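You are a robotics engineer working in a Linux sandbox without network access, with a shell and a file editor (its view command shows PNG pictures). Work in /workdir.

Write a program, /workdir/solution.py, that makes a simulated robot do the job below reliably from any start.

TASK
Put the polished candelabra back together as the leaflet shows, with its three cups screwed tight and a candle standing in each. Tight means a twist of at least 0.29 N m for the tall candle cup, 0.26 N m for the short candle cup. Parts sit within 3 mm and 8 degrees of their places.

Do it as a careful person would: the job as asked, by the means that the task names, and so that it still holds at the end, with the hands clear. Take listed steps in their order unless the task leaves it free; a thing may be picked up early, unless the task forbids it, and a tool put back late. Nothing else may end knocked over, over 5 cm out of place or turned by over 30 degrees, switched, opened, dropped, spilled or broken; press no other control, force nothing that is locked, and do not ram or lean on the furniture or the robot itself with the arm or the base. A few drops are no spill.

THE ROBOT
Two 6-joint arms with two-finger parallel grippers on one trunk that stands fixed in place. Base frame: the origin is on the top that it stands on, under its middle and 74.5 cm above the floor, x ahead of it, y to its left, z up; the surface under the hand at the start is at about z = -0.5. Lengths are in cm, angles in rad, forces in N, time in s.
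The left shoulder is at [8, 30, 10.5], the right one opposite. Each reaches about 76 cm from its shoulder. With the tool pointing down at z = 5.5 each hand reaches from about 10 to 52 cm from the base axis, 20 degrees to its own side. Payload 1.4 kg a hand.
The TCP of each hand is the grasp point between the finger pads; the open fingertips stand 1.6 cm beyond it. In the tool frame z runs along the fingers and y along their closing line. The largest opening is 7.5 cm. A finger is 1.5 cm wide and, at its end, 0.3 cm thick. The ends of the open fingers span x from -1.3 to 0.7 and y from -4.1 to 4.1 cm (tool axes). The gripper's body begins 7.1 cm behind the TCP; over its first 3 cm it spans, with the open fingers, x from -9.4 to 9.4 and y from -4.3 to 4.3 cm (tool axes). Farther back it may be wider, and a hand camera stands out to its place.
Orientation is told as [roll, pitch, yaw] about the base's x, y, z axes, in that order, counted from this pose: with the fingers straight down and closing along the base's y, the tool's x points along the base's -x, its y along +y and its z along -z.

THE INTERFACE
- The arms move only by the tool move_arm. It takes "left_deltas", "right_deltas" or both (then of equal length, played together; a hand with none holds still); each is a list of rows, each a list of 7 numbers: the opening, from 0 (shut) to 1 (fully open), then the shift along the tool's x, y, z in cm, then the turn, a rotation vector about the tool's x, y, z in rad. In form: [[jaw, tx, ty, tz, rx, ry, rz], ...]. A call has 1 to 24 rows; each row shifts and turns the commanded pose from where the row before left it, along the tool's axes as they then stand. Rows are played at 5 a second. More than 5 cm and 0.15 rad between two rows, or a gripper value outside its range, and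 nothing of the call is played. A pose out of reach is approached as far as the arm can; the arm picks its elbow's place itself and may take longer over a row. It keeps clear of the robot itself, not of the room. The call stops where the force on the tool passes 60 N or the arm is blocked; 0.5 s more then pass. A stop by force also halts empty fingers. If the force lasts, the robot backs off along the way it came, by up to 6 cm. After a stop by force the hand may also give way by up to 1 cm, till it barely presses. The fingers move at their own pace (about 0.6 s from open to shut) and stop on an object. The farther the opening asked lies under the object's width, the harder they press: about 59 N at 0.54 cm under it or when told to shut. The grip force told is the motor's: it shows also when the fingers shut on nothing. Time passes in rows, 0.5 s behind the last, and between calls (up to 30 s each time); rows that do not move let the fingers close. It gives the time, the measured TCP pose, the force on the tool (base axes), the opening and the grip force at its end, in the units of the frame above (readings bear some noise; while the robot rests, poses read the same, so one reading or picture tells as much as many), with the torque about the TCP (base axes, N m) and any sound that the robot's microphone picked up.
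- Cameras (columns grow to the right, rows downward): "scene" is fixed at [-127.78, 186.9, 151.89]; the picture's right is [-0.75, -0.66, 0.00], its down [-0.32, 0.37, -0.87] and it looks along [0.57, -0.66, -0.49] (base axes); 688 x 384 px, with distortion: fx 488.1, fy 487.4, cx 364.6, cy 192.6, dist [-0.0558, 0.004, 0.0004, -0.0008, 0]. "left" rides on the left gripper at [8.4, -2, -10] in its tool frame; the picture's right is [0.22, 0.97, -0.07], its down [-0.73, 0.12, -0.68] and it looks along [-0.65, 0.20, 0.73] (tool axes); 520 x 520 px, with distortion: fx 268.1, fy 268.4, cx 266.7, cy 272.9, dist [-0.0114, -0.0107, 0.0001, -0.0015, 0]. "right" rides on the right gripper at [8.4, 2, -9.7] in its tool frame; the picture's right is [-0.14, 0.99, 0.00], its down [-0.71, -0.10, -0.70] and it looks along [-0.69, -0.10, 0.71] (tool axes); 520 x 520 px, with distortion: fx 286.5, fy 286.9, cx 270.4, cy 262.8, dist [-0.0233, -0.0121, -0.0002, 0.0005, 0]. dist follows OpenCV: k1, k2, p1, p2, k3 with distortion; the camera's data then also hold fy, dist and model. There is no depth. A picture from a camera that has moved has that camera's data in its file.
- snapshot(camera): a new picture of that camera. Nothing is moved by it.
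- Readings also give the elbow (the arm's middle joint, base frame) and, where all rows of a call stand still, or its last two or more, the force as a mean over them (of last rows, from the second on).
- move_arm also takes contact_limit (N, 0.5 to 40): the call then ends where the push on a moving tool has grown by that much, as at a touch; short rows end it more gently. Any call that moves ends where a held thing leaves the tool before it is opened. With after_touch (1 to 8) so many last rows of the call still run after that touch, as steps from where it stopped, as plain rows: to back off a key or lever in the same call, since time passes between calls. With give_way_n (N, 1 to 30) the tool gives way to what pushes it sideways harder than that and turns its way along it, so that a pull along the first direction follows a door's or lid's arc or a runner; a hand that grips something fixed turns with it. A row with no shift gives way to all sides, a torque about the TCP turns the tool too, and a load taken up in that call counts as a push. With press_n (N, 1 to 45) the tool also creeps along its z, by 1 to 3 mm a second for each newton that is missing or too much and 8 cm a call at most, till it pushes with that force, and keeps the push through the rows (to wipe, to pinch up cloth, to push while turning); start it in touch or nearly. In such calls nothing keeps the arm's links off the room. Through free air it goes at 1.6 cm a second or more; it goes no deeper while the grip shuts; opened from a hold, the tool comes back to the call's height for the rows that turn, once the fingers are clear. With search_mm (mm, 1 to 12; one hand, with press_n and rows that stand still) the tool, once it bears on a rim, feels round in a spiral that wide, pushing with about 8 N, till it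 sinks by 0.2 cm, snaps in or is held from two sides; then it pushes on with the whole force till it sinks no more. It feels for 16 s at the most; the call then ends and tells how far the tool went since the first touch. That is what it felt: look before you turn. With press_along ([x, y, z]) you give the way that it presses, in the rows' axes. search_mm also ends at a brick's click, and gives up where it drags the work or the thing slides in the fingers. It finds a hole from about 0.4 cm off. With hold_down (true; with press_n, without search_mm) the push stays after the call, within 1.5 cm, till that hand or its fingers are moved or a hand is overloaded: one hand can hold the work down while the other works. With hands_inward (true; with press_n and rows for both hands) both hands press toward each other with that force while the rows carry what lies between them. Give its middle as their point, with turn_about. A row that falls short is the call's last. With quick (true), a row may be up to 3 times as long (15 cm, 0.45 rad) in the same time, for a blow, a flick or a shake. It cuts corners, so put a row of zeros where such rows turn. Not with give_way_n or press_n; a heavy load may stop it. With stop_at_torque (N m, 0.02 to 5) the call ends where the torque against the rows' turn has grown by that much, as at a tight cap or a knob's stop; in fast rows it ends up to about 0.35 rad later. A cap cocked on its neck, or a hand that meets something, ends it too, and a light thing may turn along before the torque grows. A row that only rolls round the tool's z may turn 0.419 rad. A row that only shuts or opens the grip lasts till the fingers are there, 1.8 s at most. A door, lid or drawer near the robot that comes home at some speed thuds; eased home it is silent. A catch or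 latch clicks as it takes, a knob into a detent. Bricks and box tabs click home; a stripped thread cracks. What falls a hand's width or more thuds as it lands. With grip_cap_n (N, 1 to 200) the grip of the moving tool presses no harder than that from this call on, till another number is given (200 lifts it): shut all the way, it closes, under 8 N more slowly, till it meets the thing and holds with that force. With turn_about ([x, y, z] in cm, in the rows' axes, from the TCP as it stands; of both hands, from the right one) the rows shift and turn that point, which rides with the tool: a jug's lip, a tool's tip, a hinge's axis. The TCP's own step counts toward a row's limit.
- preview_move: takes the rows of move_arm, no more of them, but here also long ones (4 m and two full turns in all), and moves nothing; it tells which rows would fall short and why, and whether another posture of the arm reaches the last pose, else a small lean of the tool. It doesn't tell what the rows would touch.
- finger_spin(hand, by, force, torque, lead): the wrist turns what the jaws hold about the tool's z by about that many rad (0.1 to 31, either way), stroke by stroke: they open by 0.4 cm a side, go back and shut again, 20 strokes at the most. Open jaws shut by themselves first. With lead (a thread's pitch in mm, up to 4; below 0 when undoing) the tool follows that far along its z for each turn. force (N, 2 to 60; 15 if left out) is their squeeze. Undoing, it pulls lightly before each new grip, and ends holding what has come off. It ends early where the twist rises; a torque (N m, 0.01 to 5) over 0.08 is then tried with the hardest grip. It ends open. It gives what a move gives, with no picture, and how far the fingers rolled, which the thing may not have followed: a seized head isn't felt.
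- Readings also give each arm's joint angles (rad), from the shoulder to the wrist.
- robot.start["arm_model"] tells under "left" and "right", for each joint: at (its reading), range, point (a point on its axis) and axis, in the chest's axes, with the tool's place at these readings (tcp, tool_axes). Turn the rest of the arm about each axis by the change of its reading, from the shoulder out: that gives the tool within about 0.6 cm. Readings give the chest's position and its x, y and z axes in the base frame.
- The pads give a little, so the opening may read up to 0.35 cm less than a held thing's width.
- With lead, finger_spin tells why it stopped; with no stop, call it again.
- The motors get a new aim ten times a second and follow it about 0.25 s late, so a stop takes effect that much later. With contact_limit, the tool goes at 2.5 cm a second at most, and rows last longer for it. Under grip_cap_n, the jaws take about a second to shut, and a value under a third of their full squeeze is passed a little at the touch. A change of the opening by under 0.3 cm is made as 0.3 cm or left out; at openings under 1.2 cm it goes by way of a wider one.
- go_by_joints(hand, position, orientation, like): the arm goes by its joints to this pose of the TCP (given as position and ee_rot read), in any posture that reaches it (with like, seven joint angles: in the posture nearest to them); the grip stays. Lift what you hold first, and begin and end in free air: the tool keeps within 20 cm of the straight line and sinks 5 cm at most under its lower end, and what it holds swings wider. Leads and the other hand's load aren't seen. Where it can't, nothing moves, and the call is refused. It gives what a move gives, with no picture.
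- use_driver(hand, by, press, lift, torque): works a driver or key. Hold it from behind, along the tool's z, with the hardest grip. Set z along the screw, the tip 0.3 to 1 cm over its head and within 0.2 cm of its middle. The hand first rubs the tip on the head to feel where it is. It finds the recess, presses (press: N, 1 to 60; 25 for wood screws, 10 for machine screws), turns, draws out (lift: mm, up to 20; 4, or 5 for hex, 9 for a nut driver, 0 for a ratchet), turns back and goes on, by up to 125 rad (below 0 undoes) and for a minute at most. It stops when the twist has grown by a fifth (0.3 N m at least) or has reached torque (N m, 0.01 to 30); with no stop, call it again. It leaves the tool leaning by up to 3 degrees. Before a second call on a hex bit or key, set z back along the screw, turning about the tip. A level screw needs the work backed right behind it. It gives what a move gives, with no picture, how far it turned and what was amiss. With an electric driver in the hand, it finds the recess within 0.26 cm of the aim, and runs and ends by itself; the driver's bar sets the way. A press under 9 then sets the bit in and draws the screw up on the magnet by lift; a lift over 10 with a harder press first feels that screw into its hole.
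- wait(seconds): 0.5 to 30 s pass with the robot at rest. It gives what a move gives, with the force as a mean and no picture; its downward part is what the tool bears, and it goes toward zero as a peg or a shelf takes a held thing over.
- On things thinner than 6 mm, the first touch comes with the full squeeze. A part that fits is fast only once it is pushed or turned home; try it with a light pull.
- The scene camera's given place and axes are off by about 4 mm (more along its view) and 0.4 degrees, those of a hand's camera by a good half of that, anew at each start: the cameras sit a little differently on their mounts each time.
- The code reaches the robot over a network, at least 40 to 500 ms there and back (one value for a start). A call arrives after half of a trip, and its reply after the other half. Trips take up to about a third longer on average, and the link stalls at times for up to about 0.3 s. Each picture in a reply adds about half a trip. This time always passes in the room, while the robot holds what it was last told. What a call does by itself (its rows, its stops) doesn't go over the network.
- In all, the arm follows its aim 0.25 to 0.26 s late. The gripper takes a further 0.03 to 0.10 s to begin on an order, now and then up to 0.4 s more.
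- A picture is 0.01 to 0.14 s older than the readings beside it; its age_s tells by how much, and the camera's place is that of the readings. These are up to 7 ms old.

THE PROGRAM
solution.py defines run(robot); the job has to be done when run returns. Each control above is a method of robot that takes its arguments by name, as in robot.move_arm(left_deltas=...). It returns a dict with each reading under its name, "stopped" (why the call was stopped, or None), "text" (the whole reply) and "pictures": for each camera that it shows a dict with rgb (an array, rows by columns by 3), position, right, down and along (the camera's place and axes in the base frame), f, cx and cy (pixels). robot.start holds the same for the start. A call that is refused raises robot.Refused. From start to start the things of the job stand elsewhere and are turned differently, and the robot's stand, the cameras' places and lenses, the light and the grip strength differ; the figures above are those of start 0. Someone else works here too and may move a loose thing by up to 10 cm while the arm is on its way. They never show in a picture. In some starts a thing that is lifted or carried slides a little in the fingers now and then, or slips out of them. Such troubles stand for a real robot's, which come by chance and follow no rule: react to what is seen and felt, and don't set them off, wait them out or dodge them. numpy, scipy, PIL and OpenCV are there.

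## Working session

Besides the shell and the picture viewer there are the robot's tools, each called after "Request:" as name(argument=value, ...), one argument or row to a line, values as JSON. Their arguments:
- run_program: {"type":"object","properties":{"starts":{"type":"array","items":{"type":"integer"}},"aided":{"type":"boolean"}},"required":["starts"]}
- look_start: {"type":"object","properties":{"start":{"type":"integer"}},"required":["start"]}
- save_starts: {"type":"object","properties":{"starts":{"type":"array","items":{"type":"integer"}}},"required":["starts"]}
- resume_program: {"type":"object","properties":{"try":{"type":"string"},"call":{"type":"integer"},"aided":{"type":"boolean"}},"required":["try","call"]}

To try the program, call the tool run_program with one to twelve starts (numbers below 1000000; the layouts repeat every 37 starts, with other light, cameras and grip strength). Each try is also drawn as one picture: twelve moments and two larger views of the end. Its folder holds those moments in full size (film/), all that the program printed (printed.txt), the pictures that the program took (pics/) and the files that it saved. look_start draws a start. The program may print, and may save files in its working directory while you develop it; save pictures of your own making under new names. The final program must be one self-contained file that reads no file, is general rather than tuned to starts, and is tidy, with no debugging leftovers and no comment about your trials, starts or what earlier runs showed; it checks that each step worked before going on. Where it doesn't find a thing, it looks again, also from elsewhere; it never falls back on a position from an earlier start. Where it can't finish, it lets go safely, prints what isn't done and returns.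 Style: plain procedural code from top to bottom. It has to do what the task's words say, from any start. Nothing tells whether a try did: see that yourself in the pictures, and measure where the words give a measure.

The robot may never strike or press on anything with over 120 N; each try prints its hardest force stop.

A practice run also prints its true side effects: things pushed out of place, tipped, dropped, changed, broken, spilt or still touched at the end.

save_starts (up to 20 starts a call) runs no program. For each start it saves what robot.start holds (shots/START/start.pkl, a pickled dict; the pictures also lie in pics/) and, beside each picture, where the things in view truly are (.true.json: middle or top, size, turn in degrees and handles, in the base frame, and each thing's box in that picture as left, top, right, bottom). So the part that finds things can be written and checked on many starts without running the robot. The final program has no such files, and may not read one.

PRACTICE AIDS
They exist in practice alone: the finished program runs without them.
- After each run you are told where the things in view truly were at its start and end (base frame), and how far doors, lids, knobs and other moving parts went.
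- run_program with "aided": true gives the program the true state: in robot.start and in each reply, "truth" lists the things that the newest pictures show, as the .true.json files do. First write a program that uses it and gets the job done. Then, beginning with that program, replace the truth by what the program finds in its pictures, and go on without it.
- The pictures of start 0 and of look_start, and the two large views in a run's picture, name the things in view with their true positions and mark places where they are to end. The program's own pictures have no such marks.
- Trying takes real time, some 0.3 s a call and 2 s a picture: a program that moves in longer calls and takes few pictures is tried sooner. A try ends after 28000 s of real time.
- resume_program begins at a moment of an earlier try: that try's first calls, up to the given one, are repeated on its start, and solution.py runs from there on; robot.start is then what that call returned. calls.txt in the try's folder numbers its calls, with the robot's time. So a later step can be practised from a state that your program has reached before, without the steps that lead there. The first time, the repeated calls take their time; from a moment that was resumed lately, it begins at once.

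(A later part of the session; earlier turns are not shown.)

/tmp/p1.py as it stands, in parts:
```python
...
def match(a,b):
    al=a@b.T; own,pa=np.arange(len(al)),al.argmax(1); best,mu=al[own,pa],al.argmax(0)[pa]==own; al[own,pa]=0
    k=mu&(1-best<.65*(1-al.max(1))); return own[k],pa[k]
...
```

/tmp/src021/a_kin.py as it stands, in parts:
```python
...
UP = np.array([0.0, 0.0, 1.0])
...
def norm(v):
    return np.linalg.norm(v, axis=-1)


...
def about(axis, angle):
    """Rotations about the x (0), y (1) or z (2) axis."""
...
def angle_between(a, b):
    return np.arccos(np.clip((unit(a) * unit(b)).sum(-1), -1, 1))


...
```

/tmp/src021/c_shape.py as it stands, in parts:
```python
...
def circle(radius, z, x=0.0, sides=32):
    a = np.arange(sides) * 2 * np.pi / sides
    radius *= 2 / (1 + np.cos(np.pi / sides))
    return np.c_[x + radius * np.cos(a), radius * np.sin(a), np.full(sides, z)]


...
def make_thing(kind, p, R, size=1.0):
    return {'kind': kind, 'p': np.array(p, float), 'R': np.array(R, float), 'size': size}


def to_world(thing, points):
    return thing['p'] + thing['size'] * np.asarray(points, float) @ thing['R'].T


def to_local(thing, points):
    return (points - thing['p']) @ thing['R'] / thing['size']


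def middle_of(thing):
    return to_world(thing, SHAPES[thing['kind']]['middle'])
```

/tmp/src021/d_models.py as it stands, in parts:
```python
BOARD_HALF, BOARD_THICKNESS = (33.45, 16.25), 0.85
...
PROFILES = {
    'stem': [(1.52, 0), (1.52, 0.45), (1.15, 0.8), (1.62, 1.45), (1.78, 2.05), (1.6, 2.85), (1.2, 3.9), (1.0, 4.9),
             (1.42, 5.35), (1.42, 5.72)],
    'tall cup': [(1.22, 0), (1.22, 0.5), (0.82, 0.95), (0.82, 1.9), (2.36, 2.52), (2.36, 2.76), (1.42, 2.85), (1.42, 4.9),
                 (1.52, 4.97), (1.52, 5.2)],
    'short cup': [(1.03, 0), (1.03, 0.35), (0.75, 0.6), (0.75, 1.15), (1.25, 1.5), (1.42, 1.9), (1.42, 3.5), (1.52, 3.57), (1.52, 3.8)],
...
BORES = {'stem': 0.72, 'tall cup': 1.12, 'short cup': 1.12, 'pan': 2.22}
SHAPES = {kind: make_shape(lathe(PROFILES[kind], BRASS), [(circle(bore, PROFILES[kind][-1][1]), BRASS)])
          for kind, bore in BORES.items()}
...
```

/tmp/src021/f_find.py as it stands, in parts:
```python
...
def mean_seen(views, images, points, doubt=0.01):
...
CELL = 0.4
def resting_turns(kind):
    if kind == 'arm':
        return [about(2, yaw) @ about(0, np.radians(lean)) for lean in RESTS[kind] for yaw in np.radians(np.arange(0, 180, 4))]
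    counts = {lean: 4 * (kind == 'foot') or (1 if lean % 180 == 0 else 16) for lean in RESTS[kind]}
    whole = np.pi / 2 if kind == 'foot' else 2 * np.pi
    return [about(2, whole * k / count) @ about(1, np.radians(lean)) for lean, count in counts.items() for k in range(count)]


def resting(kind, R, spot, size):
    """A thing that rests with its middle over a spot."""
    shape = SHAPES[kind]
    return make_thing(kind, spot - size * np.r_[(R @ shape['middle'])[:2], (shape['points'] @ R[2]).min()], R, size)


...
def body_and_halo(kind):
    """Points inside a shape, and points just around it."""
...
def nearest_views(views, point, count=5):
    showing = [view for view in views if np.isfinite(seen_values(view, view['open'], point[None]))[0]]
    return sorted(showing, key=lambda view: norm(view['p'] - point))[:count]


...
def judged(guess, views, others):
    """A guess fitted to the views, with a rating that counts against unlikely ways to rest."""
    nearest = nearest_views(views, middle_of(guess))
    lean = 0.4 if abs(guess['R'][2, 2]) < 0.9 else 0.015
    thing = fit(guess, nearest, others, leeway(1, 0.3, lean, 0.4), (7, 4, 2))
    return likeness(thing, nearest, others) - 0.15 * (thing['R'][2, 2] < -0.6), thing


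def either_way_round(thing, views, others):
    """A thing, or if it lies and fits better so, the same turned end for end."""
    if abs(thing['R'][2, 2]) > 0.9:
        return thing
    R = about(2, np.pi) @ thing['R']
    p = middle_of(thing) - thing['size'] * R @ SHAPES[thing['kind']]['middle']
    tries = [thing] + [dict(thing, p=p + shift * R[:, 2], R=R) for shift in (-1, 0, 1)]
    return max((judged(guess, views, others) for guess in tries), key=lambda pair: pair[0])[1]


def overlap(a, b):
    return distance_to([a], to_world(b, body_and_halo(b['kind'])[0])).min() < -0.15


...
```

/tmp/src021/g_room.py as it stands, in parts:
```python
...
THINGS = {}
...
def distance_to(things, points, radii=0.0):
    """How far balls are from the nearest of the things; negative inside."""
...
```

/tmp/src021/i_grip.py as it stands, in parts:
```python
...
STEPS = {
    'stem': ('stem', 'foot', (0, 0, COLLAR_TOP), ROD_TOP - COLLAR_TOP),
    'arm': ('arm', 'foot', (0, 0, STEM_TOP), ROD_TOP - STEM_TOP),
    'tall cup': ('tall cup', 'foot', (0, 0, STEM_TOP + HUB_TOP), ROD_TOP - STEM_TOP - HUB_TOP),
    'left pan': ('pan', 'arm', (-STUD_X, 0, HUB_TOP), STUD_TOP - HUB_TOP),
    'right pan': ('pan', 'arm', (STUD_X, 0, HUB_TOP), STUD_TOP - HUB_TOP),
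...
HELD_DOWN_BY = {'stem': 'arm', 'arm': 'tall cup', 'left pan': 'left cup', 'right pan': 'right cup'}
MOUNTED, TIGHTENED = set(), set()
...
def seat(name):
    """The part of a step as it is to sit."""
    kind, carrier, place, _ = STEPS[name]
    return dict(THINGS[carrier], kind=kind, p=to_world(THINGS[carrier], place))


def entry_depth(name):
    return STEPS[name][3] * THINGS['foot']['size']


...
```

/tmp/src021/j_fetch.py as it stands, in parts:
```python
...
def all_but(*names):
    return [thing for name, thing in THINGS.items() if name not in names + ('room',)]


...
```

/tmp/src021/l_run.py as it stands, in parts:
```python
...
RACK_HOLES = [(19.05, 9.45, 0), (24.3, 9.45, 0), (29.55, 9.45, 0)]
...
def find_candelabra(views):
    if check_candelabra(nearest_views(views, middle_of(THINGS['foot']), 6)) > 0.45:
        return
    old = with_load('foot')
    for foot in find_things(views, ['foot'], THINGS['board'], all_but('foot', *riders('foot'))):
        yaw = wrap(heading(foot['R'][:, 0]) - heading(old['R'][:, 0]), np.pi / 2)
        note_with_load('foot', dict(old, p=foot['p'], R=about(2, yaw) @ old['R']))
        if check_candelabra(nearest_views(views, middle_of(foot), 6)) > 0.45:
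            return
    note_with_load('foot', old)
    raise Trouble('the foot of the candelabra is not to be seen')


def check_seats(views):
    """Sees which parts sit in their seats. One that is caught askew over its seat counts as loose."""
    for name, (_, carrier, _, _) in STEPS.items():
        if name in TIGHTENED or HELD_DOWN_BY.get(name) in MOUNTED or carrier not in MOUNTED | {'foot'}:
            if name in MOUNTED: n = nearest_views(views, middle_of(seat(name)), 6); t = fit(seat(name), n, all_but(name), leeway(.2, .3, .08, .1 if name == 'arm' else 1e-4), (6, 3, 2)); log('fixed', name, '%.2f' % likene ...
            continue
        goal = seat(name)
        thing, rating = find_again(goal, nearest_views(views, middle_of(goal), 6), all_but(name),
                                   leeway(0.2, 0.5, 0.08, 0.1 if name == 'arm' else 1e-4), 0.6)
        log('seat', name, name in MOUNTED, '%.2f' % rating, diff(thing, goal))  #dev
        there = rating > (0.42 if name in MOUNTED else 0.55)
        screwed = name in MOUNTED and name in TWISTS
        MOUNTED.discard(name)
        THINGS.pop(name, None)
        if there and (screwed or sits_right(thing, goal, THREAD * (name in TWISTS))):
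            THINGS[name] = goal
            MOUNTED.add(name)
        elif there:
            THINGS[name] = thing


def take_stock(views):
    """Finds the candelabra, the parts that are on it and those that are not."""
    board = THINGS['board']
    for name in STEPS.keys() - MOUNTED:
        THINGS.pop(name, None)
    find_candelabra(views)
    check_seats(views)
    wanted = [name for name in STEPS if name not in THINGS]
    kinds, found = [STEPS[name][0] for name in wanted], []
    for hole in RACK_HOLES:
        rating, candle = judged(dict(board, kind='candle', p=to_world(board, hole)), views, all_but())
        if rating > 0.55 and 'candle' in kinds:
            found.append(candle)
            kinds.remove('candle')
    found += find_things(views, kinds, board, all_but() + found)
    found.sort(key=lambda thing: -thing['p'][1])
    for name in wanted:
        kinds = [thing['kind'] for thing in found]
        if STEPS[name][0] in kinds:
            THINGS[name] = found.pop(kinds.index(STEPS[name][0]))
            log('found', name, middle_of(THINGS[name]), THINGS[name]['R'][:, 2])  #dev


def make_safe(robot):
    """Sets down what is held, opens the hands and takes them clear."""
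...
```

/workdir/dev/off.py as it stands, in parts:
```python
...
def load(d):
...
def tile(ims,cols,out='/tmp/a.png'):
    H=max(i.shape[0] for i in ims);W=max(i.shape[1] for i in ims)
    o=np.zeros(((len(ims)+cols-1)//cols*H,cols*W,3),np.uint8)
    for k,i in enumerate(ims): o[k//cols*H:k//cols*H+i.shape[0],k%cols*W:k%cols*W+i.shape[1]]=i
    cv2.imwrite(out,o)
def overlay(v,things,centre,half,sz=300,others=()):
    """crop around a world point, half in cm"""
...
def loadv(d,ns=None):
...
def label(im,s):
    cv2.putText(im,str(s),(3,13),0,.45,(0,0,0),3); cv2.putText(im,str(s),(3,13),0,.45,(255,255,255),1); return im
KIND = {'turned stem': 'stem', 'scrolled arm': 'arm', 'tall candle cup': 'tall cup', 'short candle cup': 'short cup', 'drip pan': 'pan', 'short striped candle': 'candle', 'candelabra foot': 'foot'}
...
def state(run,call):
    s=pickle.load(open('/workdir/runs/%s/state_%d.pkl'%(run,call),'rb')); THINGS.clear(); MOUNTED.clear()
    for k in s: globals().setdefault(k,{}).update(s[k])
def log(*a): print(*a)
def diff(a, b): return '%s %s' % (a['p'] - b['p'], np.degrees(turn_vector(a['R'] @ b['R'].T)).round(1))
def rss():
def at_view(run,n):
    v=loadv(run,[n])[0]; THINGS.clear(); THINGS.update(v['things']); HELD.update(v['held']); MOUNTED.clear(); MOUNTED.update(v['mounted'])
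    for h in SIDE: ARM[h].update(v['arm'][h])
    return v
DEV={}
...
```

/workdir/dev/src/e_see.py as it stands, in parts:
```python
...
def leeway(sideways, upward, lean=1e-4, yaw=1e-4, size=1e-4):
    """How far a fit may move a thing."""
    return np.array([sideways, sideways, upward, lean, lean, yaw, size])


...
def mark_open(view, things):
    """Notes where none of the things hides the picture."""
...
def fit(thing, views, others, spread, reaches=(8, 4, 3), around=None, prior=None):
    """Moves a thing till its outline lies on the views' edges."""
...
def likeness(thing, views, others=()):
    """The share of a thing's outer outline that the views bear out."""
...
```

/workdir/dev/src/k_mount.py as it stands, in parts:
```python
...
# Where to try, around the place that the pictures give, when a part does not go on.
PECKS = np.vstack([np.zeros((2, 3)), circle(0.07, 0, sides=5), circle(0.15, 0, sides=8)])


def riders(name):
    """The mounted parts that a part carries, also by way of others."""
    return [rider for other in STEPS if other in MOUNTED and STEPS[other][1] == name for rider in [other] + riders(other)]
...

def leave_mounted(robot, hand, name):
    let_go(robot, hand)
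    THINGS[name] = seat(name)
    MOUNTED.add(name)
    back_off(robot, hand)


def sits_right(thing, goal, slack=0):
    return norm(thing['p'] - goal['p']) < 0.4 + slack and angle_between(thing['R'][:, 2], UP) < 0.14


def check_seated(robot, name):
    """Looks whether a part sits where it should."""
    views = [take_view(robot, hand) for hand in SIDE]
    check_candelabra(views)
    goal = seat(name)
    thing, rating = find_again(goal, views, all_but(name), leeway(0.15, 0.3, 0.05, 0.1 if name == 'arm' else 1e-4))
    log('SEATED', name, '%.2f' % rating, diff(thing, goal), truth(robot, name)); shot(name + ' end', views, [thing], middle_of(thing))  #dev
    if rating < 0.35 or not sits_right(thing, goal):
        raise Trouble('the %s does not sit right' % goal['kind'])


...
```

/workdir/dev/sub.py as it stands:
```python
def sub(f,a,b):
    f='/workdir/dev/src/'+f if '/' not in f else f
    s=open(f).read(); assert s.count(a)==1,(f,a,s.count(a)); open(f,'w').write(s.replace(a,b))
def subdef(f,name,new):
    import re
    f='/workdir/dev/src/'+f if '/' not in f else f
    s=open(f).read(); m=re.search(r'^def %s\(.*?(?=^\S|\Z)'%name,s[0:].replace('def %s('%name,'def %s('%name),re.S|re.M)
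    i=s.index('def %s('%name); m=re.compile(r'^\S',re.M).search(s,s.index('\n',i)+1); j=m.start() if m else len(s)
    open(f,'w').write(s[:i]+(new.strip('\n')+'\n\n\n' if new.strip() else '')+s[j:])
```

View /tmp/a.png

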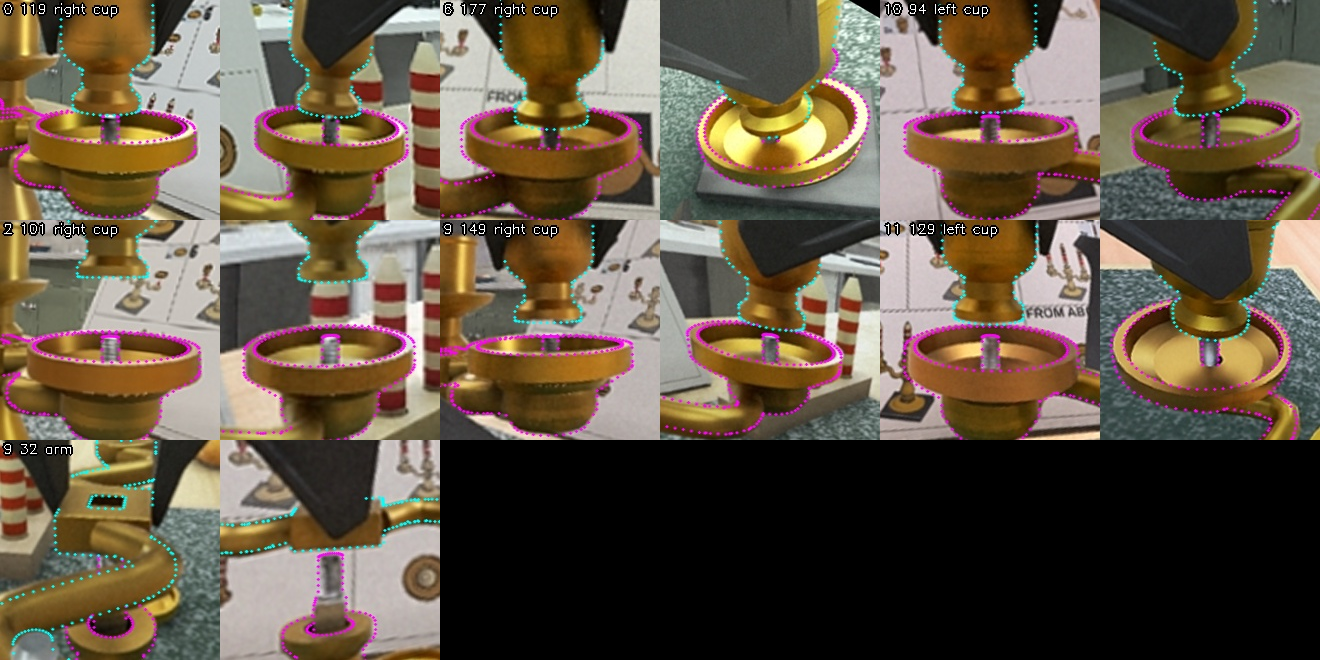

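```bash
cd /workdir/dev; export OMP_NUM_THREADS=1; cat > st.py <<'E'
import re,glob,sys,numpy as np,collections
np.set_printoptions(precision=2,suppress=True,linewidth=200)
S=collections.defaultdict(list)
for f in sorted(glob.glob('/workdir/runs/%s*/log.txt'%sys.argv[1])):
    tag=''
    for l in open(f):
        k=lambda s:re.sub('left |right |middle ','',s)
        if m:=re.search(r'SAVE before (.*)',l): tag=k(m[1])
        w=f.split('/')[3][9:]+':'+l.split()[0][1:] if l.strip() else ''
        if m:=re.search(r'pick look (\D+) \d+ ([\d.]+)',l): S['pick',k(m[1])].append((float(m[2]),w))
        if m:=re.search(r'\] held \d+ ([\d.]+)',l): S['held',tag].append((float(m[1]),w))
        if m:=re.search(r'SEATED (\D+) ([\d.]+)',l): S['seated',k(m[1])].append((float(m[2]),w))
        if m:=re.search(r'LOWERED (\D+) height ([-\d.]+)',l): S['lowered',k(m[1])].append((float(m[2]),w))
        if m:=re.search(r'  foot .* ([\d.]+) yaw',l): S['foot',tag.split()[-1] if tag else ''].append((float(m[1]),w))
        if m:=re.search(r'set down \d+ ([\d.]+)',l): S['setdown',tag].append((float(m[1]),w))
        if m:=re.search(r'\] cup ([\d.]+)',l): S['seecup',tag].append((float(m[1]),w))
for k,v in sorted(S.items()): print(k,len(v),np.percentile([x[0] for x in v],[5,20,50,80]),sorted(v)[:4])
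E
python3 st.py 021; cat t4.py
```

```text
('foot', '') 12 [0.64 0.66 0.68 0.7 ] [(0.63, '8:38'), (0.65, '4:38'), (0.66, '10:38'), (0.66, '11:38')]
('foot', 'arm') 79 [0.61 0.65 0.67 0.7 ] [(0.49, '6:170'), (0.54, '6:149'), (0.55, '6:153'), (0.6, '9:266')]
('foot', 'candle') 110 [0.59 0.66 0.7  0.75] [(0.53, '11:1035'), (0.53, '2:919'), (0.54, '2:902'), (0.56, '6:1218')]
('foot', 'cup') 383 [0.38 0.49 0.62 0.69] [(0.32, '10:1164'), (0.33, '10:1183'), (0.33, '10:828'), (0.33, '10:859')]
('foot', 'pan') 102 [0.53 0.56 0.62 0.69] [(0.49, '0:406'), (0.49, '5:452'), (0.51, '6:599'), (0.52, '5:447')]
('foot', 'stem') 63 [0.45 0.53 0.59 0.64] [(0.4, '6:88'), (0.44, '10:86'), (0.44, '6:65'), (0.45, '6:61')]
('held', 'arm') 79 [0.57 0.63 0.69 0.72] [(0.49, '10:119'), (0.54, '10:137'), (0.55, '10:115'), (0.56, '7:125')]
('held', 'candle') 111 [0.68 0.73 0.77 0.8 ] [(0.66, '11:1064'), (0.66, '11:1220'), (0.67, '11:1239'), (0.67, '11:1299')]
('held', 'cup') 190 [0.61 0.67 0.78 0.87] [(0.57, '10:921'), (0.58, '10:517'), (0.58, '10:825'), (0.59, '10:635')]
('held', 'pan') 100 [0.59 0.71 0.79 0.86] [(0.54, '6:599'), (0.55, '6:603'), (0.56, '10:382'), (0.57, '10:400')]
('held', 'stem') 67 [0.55 0.67 0.75 0.83] [(0.48, '4:143'), (0.49, '4:139'), (0.55, '4:115'), (0.55, '4:119')]
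('held', 'tall cup') 60 [0.48 0.56 0.65 0.73] [(0.39, '5:167'), (0.4, '5:171'), (0.41, '5:174'), (0.48, '5:186')]
('lowered', 'arm') 26 [-0.01  0.12  0.81  2.33] [(-0.05, '10:137'), (-0.01, '0:142'), (-0.01, '7:163'), (0.03, '2:140')]
('lowered', 'candle') 26 [-0.14 -0.09  0.11  0.51] [(-0.22, '11:1035'), (-0.14, '2:971'), (-0.14, '6:1428'), (-0.13, '2:1166')]
('lowered', 'cup') 42 [0.24 0.31 0.99 1.34] [(0.18, '10:952'), (0.21, '1:1023'), (0.24, '3:752'), (0.25, '0:499')]
('lowered', 'pan') 24 [-0.05 -0.02  0.02  0.05] [(-0.06, '7:521'), (-0.05, '11:526'), (-0.05, '4:591'), (-0.04, '0:423')]
('lowered', 'stem') 13 [-0.22 -0.18 -0.13  0.06] [(-0.26, '8:167'), (-0.2, '0:90'), (-0.2, '9:85'), (-0.15, '1:170')]
('lowered', 'tall cup') 12 [0.23 0.26 0.3  0.38] [(0.23, '11:248'), (0.23, '9:312'), (0.25, '1:280'), (0.29, '8:358')]
('pick', 'arm') 24 [0.59 0.64 0.68 0.71] [(0.55, '5:107'), (0.59, '10:104'), (0.62, '10:97'), (0.63, '2:98')]
('pick', 'candle') 47 [0.71 0.83 0.88 0.93] [(0.61, '2:889'), (0.67, '2:885'), (0.71, '11:1103'), (0.72, '11:1096')]
('pick', 'cup') 66 [0.41 0.74 0.85 0.9 ] [(0.31, '1:736'), (0.33, '4:601'), (0.34, '4:679'), (0.36, '4:640')]
('pick', 'pan') 57 [0.69 0.76 0.83 0.88] [(0.04, '7:448'), (0.18, '11:453'), (0.67, '8:618'), (0.69, '4:564')]
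('pick', 'stem') 30 [0.6  0.69 0.81 0.89] [(0.53, '0:42'), (0.6, '6:42'), (0.61, '8:121'), (0.65, '8:42')]
('pick', 'tall cup') 29 [0.69 0.71 0.8  0.85] [(0.05, '8:281'), (0.67, '5:154'), (0.71, '0:153'), (0.71, '0:156')]
('seated', 'arm') 12 [0.63 0.68 0.71 0.77] [(0.63, '10:142'), (0.63, '5:142'), (0.68, '2:145'), (0.68, '4:223')]
('seated', 'candle') 18 [0.84 0.85 0.87 0.88] [(0.83, '2:1171'), (0.84, '0:1005'), (0.84, '1:1388'), (0.85, '0:1050')]
('seated', 'cup') 17 [0.74 0.76 0.84 0.86] [(0.72, '3:669'), (0.74, '0:702'), (0.74, '5:730'), (0.75, '3:894')]
('seated', 'pan') 24 [0.6  0.65 0.78 0.85] [(0.57, '4:596'), (0.59, '6:623'), (0.64, '11:531'), (0.64, '11:578')]
('seated', 'stem') 12 [0.49 0.54 0.73 0.8 ] [(0.44, '6:93'), (0.53, '0:95'), (0.53, '8:172'), (0.59, '4:173')]
('seated', 'tall cup') 12 [0.64 0.67 0.73 0.83] [(0.63, '8:564'), (0.65, '6:427'), (0.67, '11:440'), (0.67, '5:405')]
('seecup', 'screwing cup') 55 [0.62 0.7  0.8  0.86] [(0.25, '10:1092'), (0.6, '5:564'), (0.61, '10:972'), (0.62, '0:521')]
('seecup', 'screwing tall cup') 40 [0.56 0.62 0.7  0.74] [(0.54, '11:420'), (0.56, '10:338'), (0.56, '5:213'), (0.58, '2:320')]
('setdown', 'candle') 5 [0.75 0.77 0.78 0.81] [(0.75, '0:1084'), (0.77, '2:1015'), (0.78, '6:1279'), (0.8, '2:1083')]
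('setdown', 'cup') 13 [0.6  0.82 0.84 0.87] [(0.56, '3:701'), (0.63, '5:796'), (0.82, '0:462'), (0.82, '6:652')]
('setdown', 'pan') 1 [0.65 0.65 0.65 0.65] [(0.65, '4:517')]
('setdown', 'stem') 2 [0.81 0.82 0.83 0.85] [(0.81, '8:83'), (0.86, '1:76')]
('setdown', 'tall cup') 2 [0.44 0.52 0.67 0.81] [(0.42, '11:179'), (0.91, '7:201')]
exec(open('/workdir/dev/off.py').read())
KINDS=['stem','arm','tall cup','pan','pan','short cup','short cup']
ims=[]
for d in sys.argv[2:]:
    V,b,T=loadall(d); t0=time.process_time()
    known=[b,dict(b,kind='foot')]+[make_thing('candle',to_world(b,[x,9.45,0]),b['R'],b['size']) for x in (19.05,24.3,29.55)]
    C=find_things(V,KINDS,b,known); o=[]
    for t in sorted(T,key=lambda t:t['kind']):
        if t['kind'] in KINDS:
            c=min([c for c in C if c['kind']==t['kind']],key=lambda c:norm(middle_of(c)-t['c']),default=None)
            e,l=(norm(middle_of(c)-t['c']),np.degrees(angle_between(c['R'][:,2],UP))-t['tilt']) if c else (99,0)
            bad=e>.5 or abs(l)>9
            o.append('%s%d %.2f %.1f %d%s'%(t['kind'][:2],t['tilt'],likeness(c,nearest_views(V,t['c']),known) if c else 0,e,l,' !!' if bad else ''))
            if bad: ims+=[label(overlay(v,C,t['c'],4,240),d+t['kind']) for v in (nearest_views(V,t['c'])*5)[:5]]
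    print(d,' | '.join(o),'%.0fs'%(time.process_time()-t0),flush=True)
if ims: tile(ims,5,sys.argv[1])
```

```bash
cd /workdir/dev; export OMP_NUM_THREADS=1; cat >> off.py <<'E'
def stocks(r):
    """calls at which stock was taken, with the numbers of the views"""
    import re
    L=[(int(m[1]),l) for l in open('/workdir/runs/%s/log.txt'%r) if (m:=re.match(r'\[(\d+)',l))]
    C=sorted({c for c,l in L if re.search(r'\] (seat|found|fixed|STOCK) ',l)})
    vs=[(v['call'],v['n']) for v in (pickle.load(open(f,'rb')) for f in sorted(glob.glob('/workdir/runs/%s/v/*.pkl'%r)))]
    o={}
    for c in C:
        last=max([k for k,l in L if k<c and re.search('TROUBLE|SEATED|set down|held|DROP',l)],default=-1)
        o[c]=[n for k,n in vs if last<k<=c][-16:]
    return o
def load_stock(r,ns):
    V=loadv(r,ns); at_view(r,ns[-1])
    if not THINGS:
        state(r,min(int(f.split('_')[-1][:-4]) for f in glob.glob('/workdir/runs/%s/state_*'%r)))
    T={}
    for v in V:
        for t in v['truth'] or []: T[t['name'],tuple(np.round(np.array(t['centre'])/1.5))]=t
    T=list(T.values()); tb=[t for t in T if t['name']=='green project board'][0]; b=THINGS['board']
    G=b['R']@about(2,-np.radians(tb['yaw']))
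    return V,[dict(t,kind=KIND[t['name']],c=b['p']+G@(np.array(t['centre'])-tb['centre'])+.75*UP) for t in T if t['name'] in KIND]
E
python3 - <<'E'
exec(open('/workdir/dev/off.py').read())
r='021_start4'; S=stocks(r); print(S)
V,T=load_stock(r,S[717]); print([(t['kind'],t['c'],t['tilt']) for t in T])
c=[t['c'] for t in T if t['kind']=='short cup' and t['c'][1]>0][0]
known=all_but(*(STEPS.keys()-MOUNTED))
res=[judged(resting('short cup',R,np.r_[c[:2],.3],THINGS['board']['size']),V,known) for R in resting_turns('short cup')]
print(np.array([x[0] for x in res])); best=max(res,key=lambda x:x[0])[1]; print(middle_of(best),best['R'][:,2])
N=nearest_views(V,c)
tile([overlay(v,[best],c,4,240) for v in N]+[overlay(dict(v,rgb=np.dstack([v['brass']]*3)),[],c,4,240) for v in N],len(N))
E
```

```text
{38: [0, 1, 2, 3, 4, 5, 6, 7, 8, 9, 10, 11, 12, 13, 14, 15], 95: [20, 21, 22, 23, 24, 25, 26, 27, 28, 29, 30, 31, 32, 33, 34, 35], 556: [102, 103, 104, 105, 106, 107, 108, 109, 110, 111, 112, 113, 114, 115, 116, 117], 637: [130, 131, 132, 133, 134, 135, 136, 137, 138, 139, 140, 141, 142, 143, 144, 145], 676: [147, 148, 149, 150, 151, 152, 153, 154, 155, 156, 157, 158, 159, 160, 161, 162], 717: [164, 165, 166, 167, 168, 169, 170, 171, 172, 173, 174, 175, 176, 177, 178, 179]}
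[('stem', array([35.09,  8.9 ,  6.15]), 0), ('arm', array([35.09,  8.9 , 10.15]), 0), ('candle', array([ 43.6 , -10.05,   6.05]), 0), ('pan', array([35.44, 17.1 , 10.65]), 0), ('candle', array([ 43.37, -15.24,   6.05]), 0), ('pan', array([34.75,  0.6 , 10.65]), 0), ('candle', array([ 43.15, -20.34,   6.05]), 0), ('tall cup', array([35.09,  8.9 , 12.65]), 0), ('short cup', array([20.74, 38.37,  1.75]), 78), ('short cup', array([ 21.44, -21.43,   1.75]), 78), ('foot', array([35.09,  8.9 ,  5.85]), 0)]
[0.61 0.27 0.27 0.31 0.81 0.93 0.92 0.92 0.47 0.38 0.46 0.35 0.67 0.65 0.57 0.58 0.38 0.43]
[20.61 38.29  1.9 ] [-0.3   0.93  0.21]
```

View /tmp/a.png

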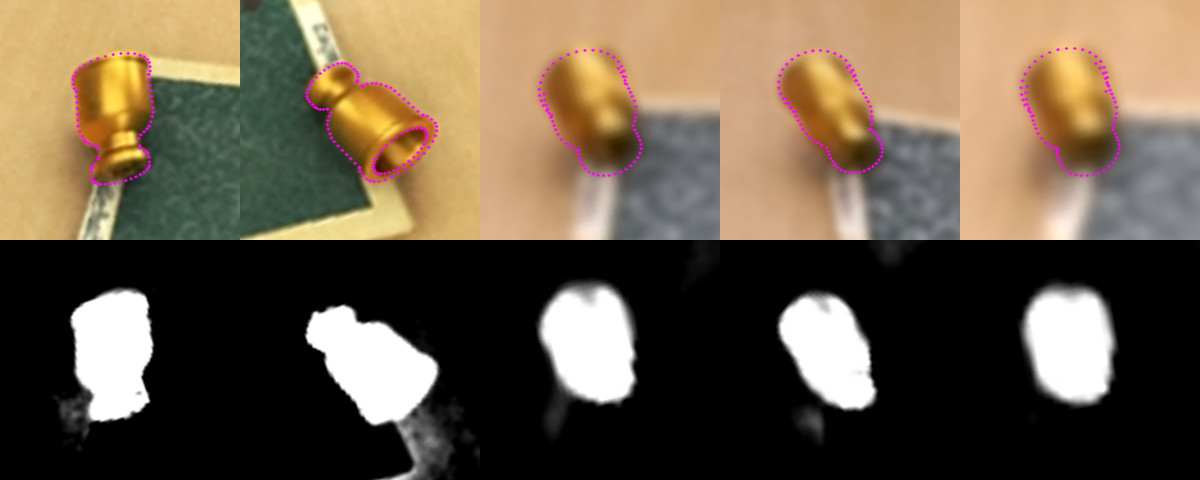

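```bash
cd /workdir/dev; export OMP_NUM_THREADS=1; python3 - <<'E'
from sub import *
subdef('f_find.py','judged','''
def judged(guess, views, others, spread=None):
    """A guess fitted to the views, with a rating that counts against unlikely ways to rest."""
    nearest = nearest_views(views, middle_of(guess))
    if spread is None:
        spread = leeway(1, 0.3, 0.4 if abs(guess['R'][2, 2]) < 0.9 else 0.015, 0.4)
    thing = fit(guess, nearest, others, spread, (7, 4, 2))
    points = to_world(thing, SHAPES[thing['kind']]['points'][::5])
    sunk, afloat = -distance_to([THINGS['room']], points).min(), distance_to([THINGS['room']] + others, points).min()
    return likeness(thing, nearest, others) - 0.15 * (thing['R'][2, 2] < -0.6) - 0.5 * max(sunk - 0.4, afloat - 0.5, 0), thing
''')
subdef('f_find.py','guesses','''
def cell_place(cells):
    return [-6, THINGS['board']['p'][1] - 58, THINGS['board']['p'][2] - 3 * CELL] + CELL * cells


def colour_votes(views, colour):
    """For cells over the table and around the candelabra: the share of the views that show a colour there."""
    votes = np.zeros((185, 290, 52), np.float32)
    floor = cell_place(np.moveaxis(np.mgrid[:185, :290, :1], 0, -1))[:, :, 0]
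    local = to_local(THINGS['board'], floor)
    table = (floor[..., 0] > 5) & (local[..., 0] > -47) & (local[..., 0] < 43) & (local[..., 1] < 18.5)
    over_foot = norm((floor - THINGS['foot']['p'])[..., :2]) < 13
    for level in range(votes.shape[2]):
        where = table if level < 19 else over_foot
        votes[where, level] = mean_seen(views, [view[colour] for view in views], floor[where] + level * CELL * UP, 0.5) / 255
    return votes


def guesses(kind, votes):
    """Resting poses, best first, at which a kind of thing would fill the cells that show its colour."""
    board = THINGS['board']
    thick = ndimage.binary_dilation(ndimage.uniform_filter(votes[..., :19], 2).max(2) > 0.3, iterations=2)
    cells = np.argwhere(thick[28:-28, 28:-28]) + 28
    beyond = (np.abs(to_local(board, cell_place(np.c_[cells, 0 * cells[:, 0]]))[:, :2]) - BOARD_HALF).max(1)
    cells = np.vstack([np.c_[cells, np.full(len(cells), level)][where] for level, where in ((1, beyond > -0.5), (3, beyond < 2))])
    if len(cells) == 0:
        return
    things = [resting(kind, R, np.zeros(3), board['size']) for R in resting_turns(kind)]
    strides = np.array(votes.strides) // votes.itemsize
    fill = np.array([[votes.take((cells @ strides)[:, None] + np.rint(to_world(thing, points) / CELL).astype(int) @ strides).mean(1)
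                      for points in body_and_halo(kind)] for thing in things])
    rating = fill[:, 0] - fill[:, 1]
    while rating.max() > 0.1:
        near = norm(cells[:, :2] - cells[rating.max(0).argmax(), :2]) * CELL < 2.2
        best = np.argsort(-rating[:, near].max(1))[:3]
        for k in {0, *best, np.argmin([thing['R'][:2, 2] @ things[best[0]]['R'][:2, 2] for thing in things])}:
            yield dict(things[k], p=things[k]['p'] + cell_place(cells[near][rating[k, near].argmax()]))
        rating[:, near] = 0


def strays(kind, votes, views, others):
    """Judged poses, turned any way, at the places that show most of a thing's colour."""
    shape, size = SHAPES[kind], THINGS['board']['size']
    fill = ndimage.uniform_filter(votes ** 2, 5)
    turns = [about(2, 2 * np.pi * k / count) @ about(1, lean)
             for lean, count in zip(np.linspace(0, np.pi, 5), (1, 7, 12, 7, 1)) for k in range(count)]
    for _ in range(4):
        cell = np.array(np.unravel_index(fill.argmax(), fill.shape))
        fill[tuple(slice(max(k - 7, 0), k + 8) for k in cell)] = 0
        tries = [(0, make_thing(kind, cell_place(cell) - size * R @ shape['middle'], R, size)) for R in turns]
        for count in len(turns), 6, 2:
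            tries = sorted((judged(guess, views, others, leeway(1.5, 1.5, 0.5, 0.5)) for _, guess in tries[:count]), key=worth)
        yield tries[0]
''')
subdef('f_find.py','either_way_round','''
def either_way_round(candidate, views, others):
    """A judged thing, or if it lies and fits better so, the same turned end for end."""
    thing = candidate[1]
    if abs(thing['R'][2, 2]) > 0.9:
        return candidate
    R = about(2, np.pi) @ thing['R']
    p = middle_of(thing) - thing['size'] * R @ SHAPES[thing['kind']]['middle']
    tries = [dict(thing, p=p + shift * R[:, 2], R=R) for shift in (-1, 0, 1)] + [thing]
    return min([judged(guess, views, others) for guess in tries], key=worth)
''')
subdef('f_find.py','find_things','''
def worth(candidate):
    """Sorts judged things, best first. The thin arm never rates as high as the others."""
    return -candidate[0] - 0.2 * (candidate[1]['kind'] == 'arm')


def find_things(views, kinds, known, likely=()):
    """Finds things of the listed kinds: at their likely places, else resting on the table, else lying anyhow."""
    found, missing = [], list(kinds)
    candidates = [judged(guess, views, known) for guess in likely if guess['kind'] in kinds]
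    for search, least in ('likely', 0.65), ('resting', 0.65), ('anyhow', 0.45):
        votes = {}
        for view in views if missing else ():
            mark_open(view, view['hands'] + known + found)
        for kind in sorted(set(missing)) if search != 'likely' else ():
            colour = 'red' if kind == 'candle' else 'brass'
            if colour not in votes:
                votes[colour] = colour_votes(views, colour)
            if search == 'resting':
                if DEV.get('no resting') and kind != 'arm': continue  #dev
                candidates += [judged(guess, views, known + found) for guess in islice(guesses(kind, votes[colour]), 5 * len(missing) + 15)]
            elif kind in PROFILES:
                candidates += strays(kind, votes[colour], views, known + found)
        for rating, thing in sorted(candidates, key=worth):
            if rating > 0.45 and -worth((rating, thing)) > least and thing['kind'] in missing and not any(
                    overlap(thing, other) or overlap(other, thing) for other in found):
                rating, thing = either_way_round((rating, thing), views, known + found)
                DEV.setdefault('how', []).append('%s %s %.2f' % (thing['kind'], search, rating))  #dev
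                found.append(thing)
                missing.remove(thing['kind'])
    for view in views:
        mark_open(view, view['hands'])
    return found
''')
sub('l_run.py',"find_things(views, ['foot'], THINGS['board'], all_but","find_things(views, ['foot'], all_but")
subdef('l_run.py','check_seats','''
def check_seats(views):
    """Sees whether the parts that were put on, and that nothing holds down, are still in their seats."""
    for name in reversed(STEPS):
        if name in MOUNTED - TIGHTENED and HELD_DOWN_BY.get(name) not in MOUNTED:
            goal = seat(name)
            nearest = nearest_views(views, middle_of(goal), 6)
            thing = fit(goal, nearest, all_but(name), leeway(0.2, 0.4, 0.06, 0.1), (8, 5, 3, 2))
            log('seat', name, '%.2f' % likeness(thing, nearest, all_but(name)), diff(thing, goal))  #dev
            if likeness(thing, nearest, all_but(name)) < 0.42 or not sits_right(thing, name):
                MOUNTED.discard(name)
''')
subdef('l_run.py','take_stock','''
def take_stock(views):
    """Finds the candelabra, the parts that are on it and those that are not."""
    board = THINGS['board']
    for name in STEPS.keys() - MOUNTED:
        THINGS.pop(name, None)
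    find_candelabra(views)
    check_seats(views)
    wanted = [name for name in STEPS if name not in MOUNTED]
    likely = [dict(board, kind='candle', p=to_world(board, hole)) for hole in RACK_HOLES]
    likely += [dict(seat(name), p=seat(name)['p'] + height * UP) for name in wanted[:1] for height in (0.2, 1.0, entry_depth(name))]
    found = find_things(views, [STEPS[name][0] for name in wanted], all_but(*wanted), likely)
    log('STOCK', DEV.pop('how', []))  #dev
    # What is caught on the candelabra comes first; the rest is shared out from left to right.
    found.sort(key=lambda thing: (thing['p'][2] < board['p'][2] + 8, -thing['p'][1]))
    for name in wanted:
        kinds = [thing['kind'] for thing in found]
        THINGS.pop(name, None)
        if STEPS[name][0] in kinds:
            THINGS[name] = found.pop(kinds.index(STEPS[name][0]))
            log('found', name, middle_of(THINGS[name]), THINGS[name]['R'][:, 2])  #dev
            if name == wanted[0] and sits_right(THINGS[name], name):
                note_mounted(name)
''')
subdef('k_mount.py','leave_mounted','''
def note_mounted(name):
    THINGS[name] = seat(name)
    MOUNTED.add(name)
''')
subdef('k_mount.py','sits_right','''
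def sits_right(thing, name):
    """Whether a part is down on its seat, or a cup on its thread, rather than caught over it."""
    off = thing['p'] - seat(name)['p']
    return norm(off[:2]) < 0.7 and abs(off[2]) < CAUGHT[thing['kind']] and angle_between(thing['R'][:, 2], UP) < 0.2
''')
sub('k_mount.py',"""circle(0.15, 0, sides=8)])
""","""circle(0.15, 0, sides=8)])

# A part that stays higher than this over its seat has caught on something.
CAUGHT = {'stem': 1.0, 'arm': 0.5, 'tall cup': 0.8, 'pan': 0.6, 'short cup': 0.75, 'candle': 1.0}
""")
sub('k_mount.py',"not sits_right(thing, goal):","not sits_right(thing, name):")
E
cat > t7.py <<'E'
import sys
exec(open('/workdir/dev/off.py').read())
cv2.setNumThreads(1)
L=[]; log=lambda *a:L.append(a)
DEV['no resting']=int(os.environ.get('NR',0)); ims=[]
for a in sys.argv[2:]:
    r,*cs=a.split(':')
    for c,ns in stocks(r).items():
        if cs and str(c) not in cs: continue
        V,T=load_stock(r,ns); L.clear(); t0=time.process_time(); was=set(MOUNTED); TIGHTENED.clear()
        try: take_stock(V)
        except Trouble as e: print(r,c,e); continue
        o=[]
        for t in T:
            k=min([k for k in STEPS if k in THINGS and STEPS[k][0]==t['kind']],key=lambda k:norm(middle_of(THINGS[k])-t['c']),default=None)
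            if t['kind']=='foot': continue
            e,l=(norm(middle_of(THINGS[k])-t['c']),np.degrees(angle_between(THINGS[k]['R'][:,2],UP))-t['tilt']) if k else (99,0)
            if e>.7 or abs(l)>9:
                o.append('!! %s %s t%d e%.1f l%d'%(t['kind'],t['c'],t['tilt'],e,l))
                ims+=[label(overlay(v,all_but(),t['c'],4.5 if t['kind']!='candle' else 7,240),'%s %d %s'%(r[9:],c,t['kind'])) for v in (nearest_views(V,t['c'])*5)[:5]]
        how=[x for l in L if l[0]=='STOCK' for x in l[1]]
        print(r[9:],c,len(V),'%.0fs'%(time.process_time()-t0),[h for h in how if 'anyhow' in h or float(h[-4:])<.7],[l[1:3] for l in L if l[0]=='seat' and float(l[2])<.65],was^MOUNTED or '',*o,flush=True)
if ims: tile(ims[:30],5,sys.argv[1])
print(rss())
E
(python3 t7.py /tmp/a.png 021_start{0,1,2,3,4,5,6} > /tmp/o1 2>&1 &  python3 t7.py /tmp/b.png 021_start{7,8,9,10,11} > /tmp/o2 2>&1; wait); cat /tmp/o1 /tmp/o2
```

```text
0 38 16 21s ['short cup anyhow 0.95'] [] 
0 1122 15 3s [] [] 
0 1205 13 2s [] [] 
1 38 16 15s [] [] 
1 111 16 15s [] []  !! short cup [ 12.83 -21.9    0.84] t78 e0.9 l38
1 775 16 3s [] [] 
1 867 16 3s [] [] 
1 1237 16 2s [] [] 
1 1429 15 2s [] [] 
2 38 16 15s [] []  !! arm [41.59 32.19  1.62] t0 e0.7 l1
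2 1052 15 9s ['candle anyhow 0.83'] [] 
2 1123 16 8s ['candle anyhow 0.84'] [] 
2 1212 14 2s [] [] 
3 38 16 14s [] []  !! short cup [  9.85 -16.02   1.18] t87 e0.6 l23
3 1082 13 1s [] [] 
4 38 16 20s ['arm resting 0.64', 'pan resting 0.69', 'short cup anyhow 0.93'] [] 
4 95 16 26s ['arm resting 0.59', 'short cup anyhow 0.93', 'pan anyhow 0.65'] [] 
4 556 16 10s ['short cup anyhow 0.93'] [] 
4 637 16 3s [] [('right pan', '0.62'), ('left pan', '0.63')] 
4 676 16 3s [] [] 
4 717 16 9s ['short cup anyhow 0.92'] [('right pan', '0.64')] 
5 38 16 14s ['arm resting 0.64', 'tall cup resting 0.69', 'pan resting 0.69'] [] 
5 830 14 9s ['short cup anyhow 0.55'] [('left cup', '0.53'), ('tall cup', '0.59')] 
5 863 15 9s ['short cup anyhow 0.46'] [('left cup', '0.53')]  !! short cup [27.83 19.5   2.23] t0 e0.7 l156
5 898 15 8s ['short cup anyhow 0.49'] [('left cup', '0.55'), ('tall cup', '0.59')] 
6 38 16 20s ['pan anyhow 0.64'] []  !! pan [45.12 -9.03  1.38] t0 e1.2 l166
6 130 16 18s ['pan anyhow 0.58'] [('stem', '0.49')] 
6 486 16 5s [] [] 
6 536 16 10s ['pan anyhow 0.53'] []  !! pan [45.12 -9.03  1.38] t0 e1.1 l165
6 1317 15 2s [] [] 
6 1386 15 2s [] [] 
6 1472 14 2s [] [] 
6 1555 11 2s [] [] 
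['200864', '126384']
7 38 16 15s [] [] 
7 483 16 4s [] [] 
7 564 16 3s [] [] 
7 802 16 3s [] [] 
7 836 16 3s [] [] 
7 871 16 3s [] [] 
8 38 16 14s [] [] 
8 117 15 15s [] [] 
8 316 16 7s [] [] 
8 969 15 3s [] [] 
8 1001 15 3s [] [] 
8 1099 16 3s [] [] 
9 38 16 15s [] [] 
9 913 16 9s [] []  !! short cup [ 33.4  -34.65  45.48] t20 e55.7 l-19 !! short cup [ 67.4  -33.27   0.58] t87 e53.6 l-86
9 947 16 8s [] []  !! short cup [ 67.4  -33.27   0.58] t87 e53.6 l-86
9 982 16 8s [] []  !! short cup [ 67.4  -33.27   0.58] t87 e53.6 l-86
10 38 16 13s [] [] 
10 745 16 3s [] [] 
10 780 16 3s [] [] 
10 1134 16 7s ['candle anyhow 0.64'] [] 
10 1219 16 3s [] [] 
10 1254 16 3s [] [] 
10 1288 16 3s [] [] 
11 38 16 15s ['pan resting 0.68'] []  !! arm [41.65 24.07  1.67] t0 e0.9 l0 !! candle [ 40.58 -19.83   6.47] t0 e0.7 l0 !! candle [ 40.27 -25.33   6.47] t0 e0.8 l0
11 214 16 8s ['pan resting 0.68'] []  !! arm [31.92  5.78 10.77] t0 e0.7 l0 !! candle [ 40.58 -19.83   6.47] t0 e0.8 l0 !! candle [ 40.27 -25.33   6.47] t0 e0.8 l0 !! tall cup [40.84 20.17  2.67] t67 e0.8 l0
11 490 15 10s ['short cup anyhow 0.96'] []  !! arm [32.02  5.68 10.77] t0 e0.7 l0
11 992 16 2s [] []  !! candle [ 40.27 -25.43   6.47] t0 e0.7 l0
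11 1361 14 2s [] [] 
['198684', '123892']
```

View /tmp/a.png

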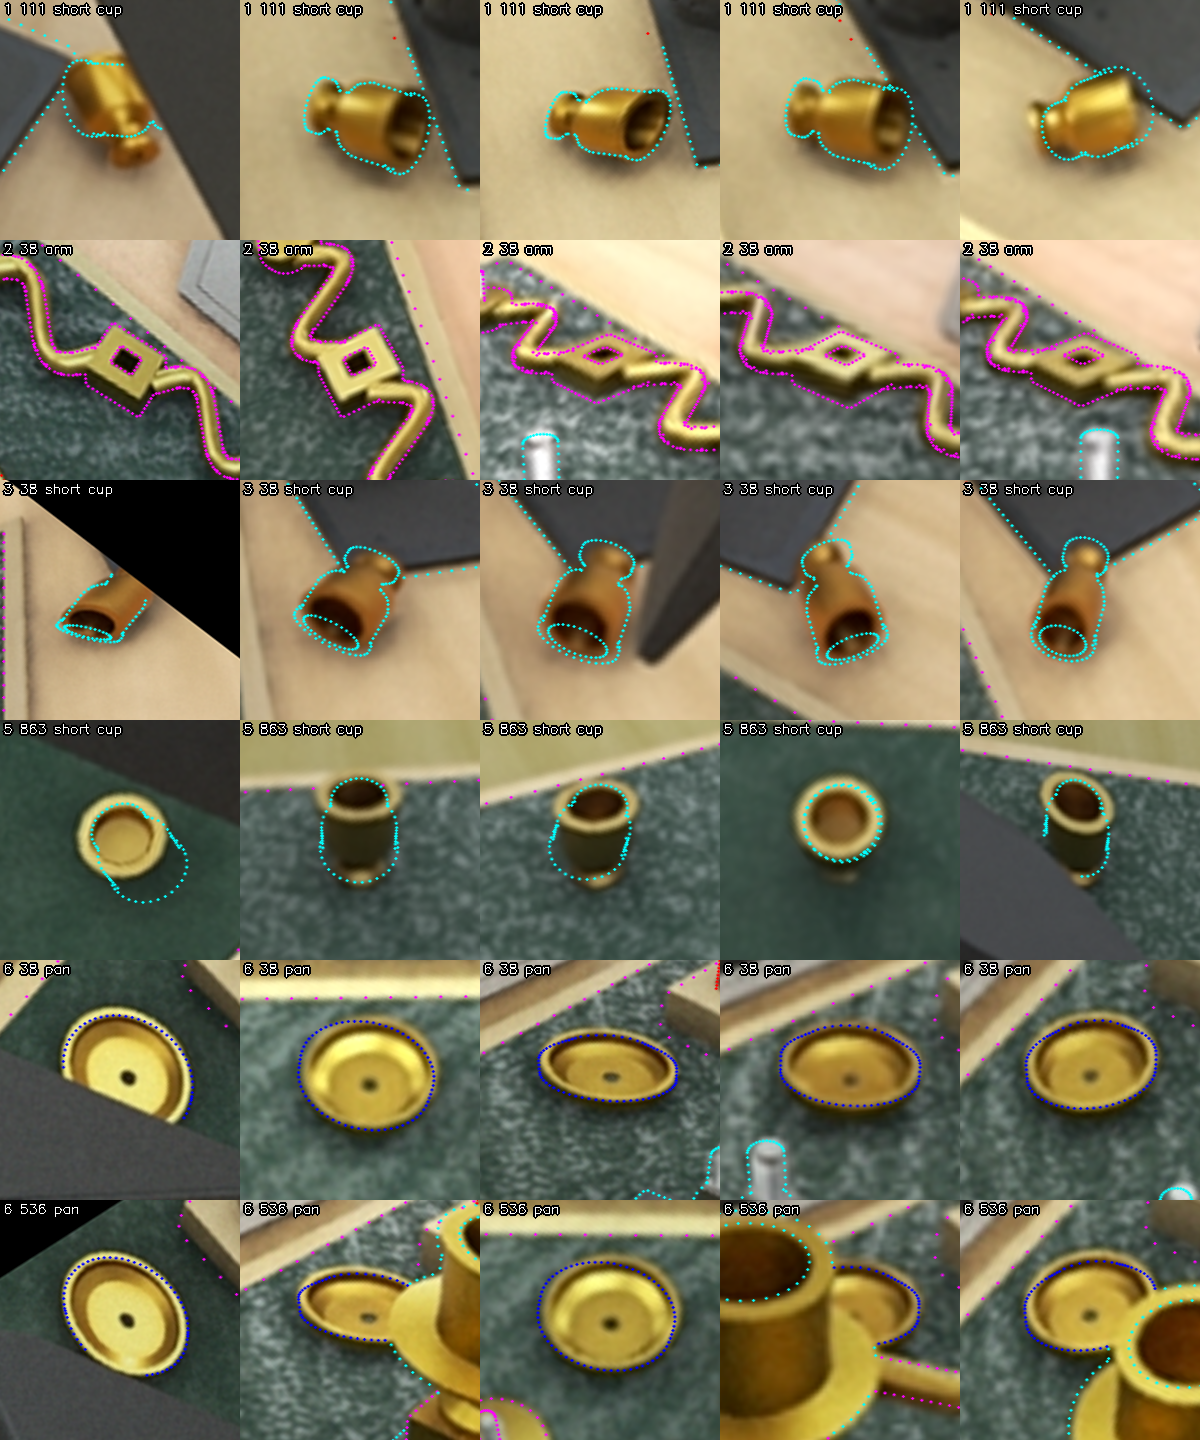

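```bash
cd /workdir/dev; export OMP_NUM_THREADS=1; cat > t8.py <<'E'
# discrimination of ratings: right pose against best wrong pose, at true places
import sys
exec(open('/workdir/dev/off.py').read())
cv2.setNumThreads(1)
log=lambda *a:None
exec(os.environ.get('PATCH',''))
CASES='0:38 1:38 1:111 2:38 3:38 4:38 4:95 5:38 5:863 5:898 6:38 6:536 7:38 8:38 9:38 10:38 11:38 11:214'.split()
rows=[]
for a in CASES:
    s,c=a.split(':'); r='021_start'+s
    V,T=load_stock(r,stocks(r)[int(c)]); known=all_but(*(STEPS.keys()-MOUNTED)); b=THINGS['board']
    for t in T:
        kind=t['kind']
        if kind not in BORES or t['c'][2]>5: continue
        size=b['size']; shape=SHAPES[kind]; N=nearest_views(V,t['c'])
        z=b['p'][2]-(BOARD_THICKNESS if (np.abs(to_local(b,t['c'])[:2])-BOARD_HALF).max()>0 else 0)
        tries=[(0,resting(kind,R,np.r_[t['c'][:2],z],size)) for R in resting_turns(kind)[::2]+resting_turns(kind)[-1:]]
        for k in range(2): tries=[judged(g,N,known,leeway(1.5,1.5,.5,.5)) for _,g in tries]
        lean=lambda x:np.degrees(angle_between(x['R'][:,2],UP))
        ok=[x for x in tries if abs(lean(x[1])-t['tilt'])<9]
        best=min(ok,key=worth) if ok else (0,tries[0][1])
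        bad=[x for x in tries if not ok or angle_between(x[1]['R'][:,2],best[1]['R'][:,2])>.35]; w=min(bad,key=worth)
        rows.append((best[0]-w[0],best[0],abs(lean(best[1])-t['tilt']),a,kind,t['tilt'],int(lean(w[1]))))
A=np.array([r[:3] for r in rows]); print(len(A),'margin',np.percentile(A[:,0],[0,5,20,50]),'right',np.percentile(A[:,1],[0,5,20,50]),'wrong',np.percentile(A[:,1]-A[:,0],[50,80,95,100]),'lean err',np.percentile(A[:,2],[50,90]))
print('  ',['%.2f %.2f %.0f %s %s %d>%d'%r for r in sorted(rows)[:6]])
E
P1='
def mark_colours(view):
    yellow, red = tints(view)
    wood = WOOD_YELLOW[view["hand"]]
    stripe = ramp(red - 0.55 * yellow, 0.15, 0.4)
    view["brass"] = (255 * np.interp(yellow, [0.3*wood, wood + 0.06, wood + 0.26],[0,.4,1]) * (1 - stripe)).astype(np.uint8)
    view["red"] = (255 * stripe).astype(np.uint8)
'
(python3 t8.py > /tmp/o1 2>&1 & PATCH="$P1" python3 t8.py >/tmp/o2 2>&1; wait); cat /tmp/o1 /tmp/o2
```

```text
95 margin [-0.04  0.04  0.09  0.23] right [0.43 0.68 0.78 0.89] wrong [0.63 0.72 0.78 0.85] lean err [1.15 4.55]
   ['-0.04 0.74 2 11:38 pan 0>168', '-0.01 0.43 7 5:863 short cup 0>96', '-0.01 0.80 1 8:38 pan 0>172', '0.04 0.43 7 5:898 short cup 0>162', '0.04 0.68 2 6:38 pan 0>166', '0.04 0.78 5 11:214 pan 0>170']
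95 margin [-0.09  0.04  0.13  0.23] right [0.6  0.73 0.83 0.88] wrong [0.65 0.73 0.79 0.83] lean err [0.94 4.31]
   ['-0.09 0.60 4 9:38 pan 0>169', '-0.01 0.78 1 11:38 pan 0>169', '0.00 0.80 1 8:38 pan 0>172', '0.01 0.70 1 6:38 pan 0>166', '0.04 0.78 2 3:38 pan 0>170', '0.04 0.83 2 0:38 pan 0>171']
```

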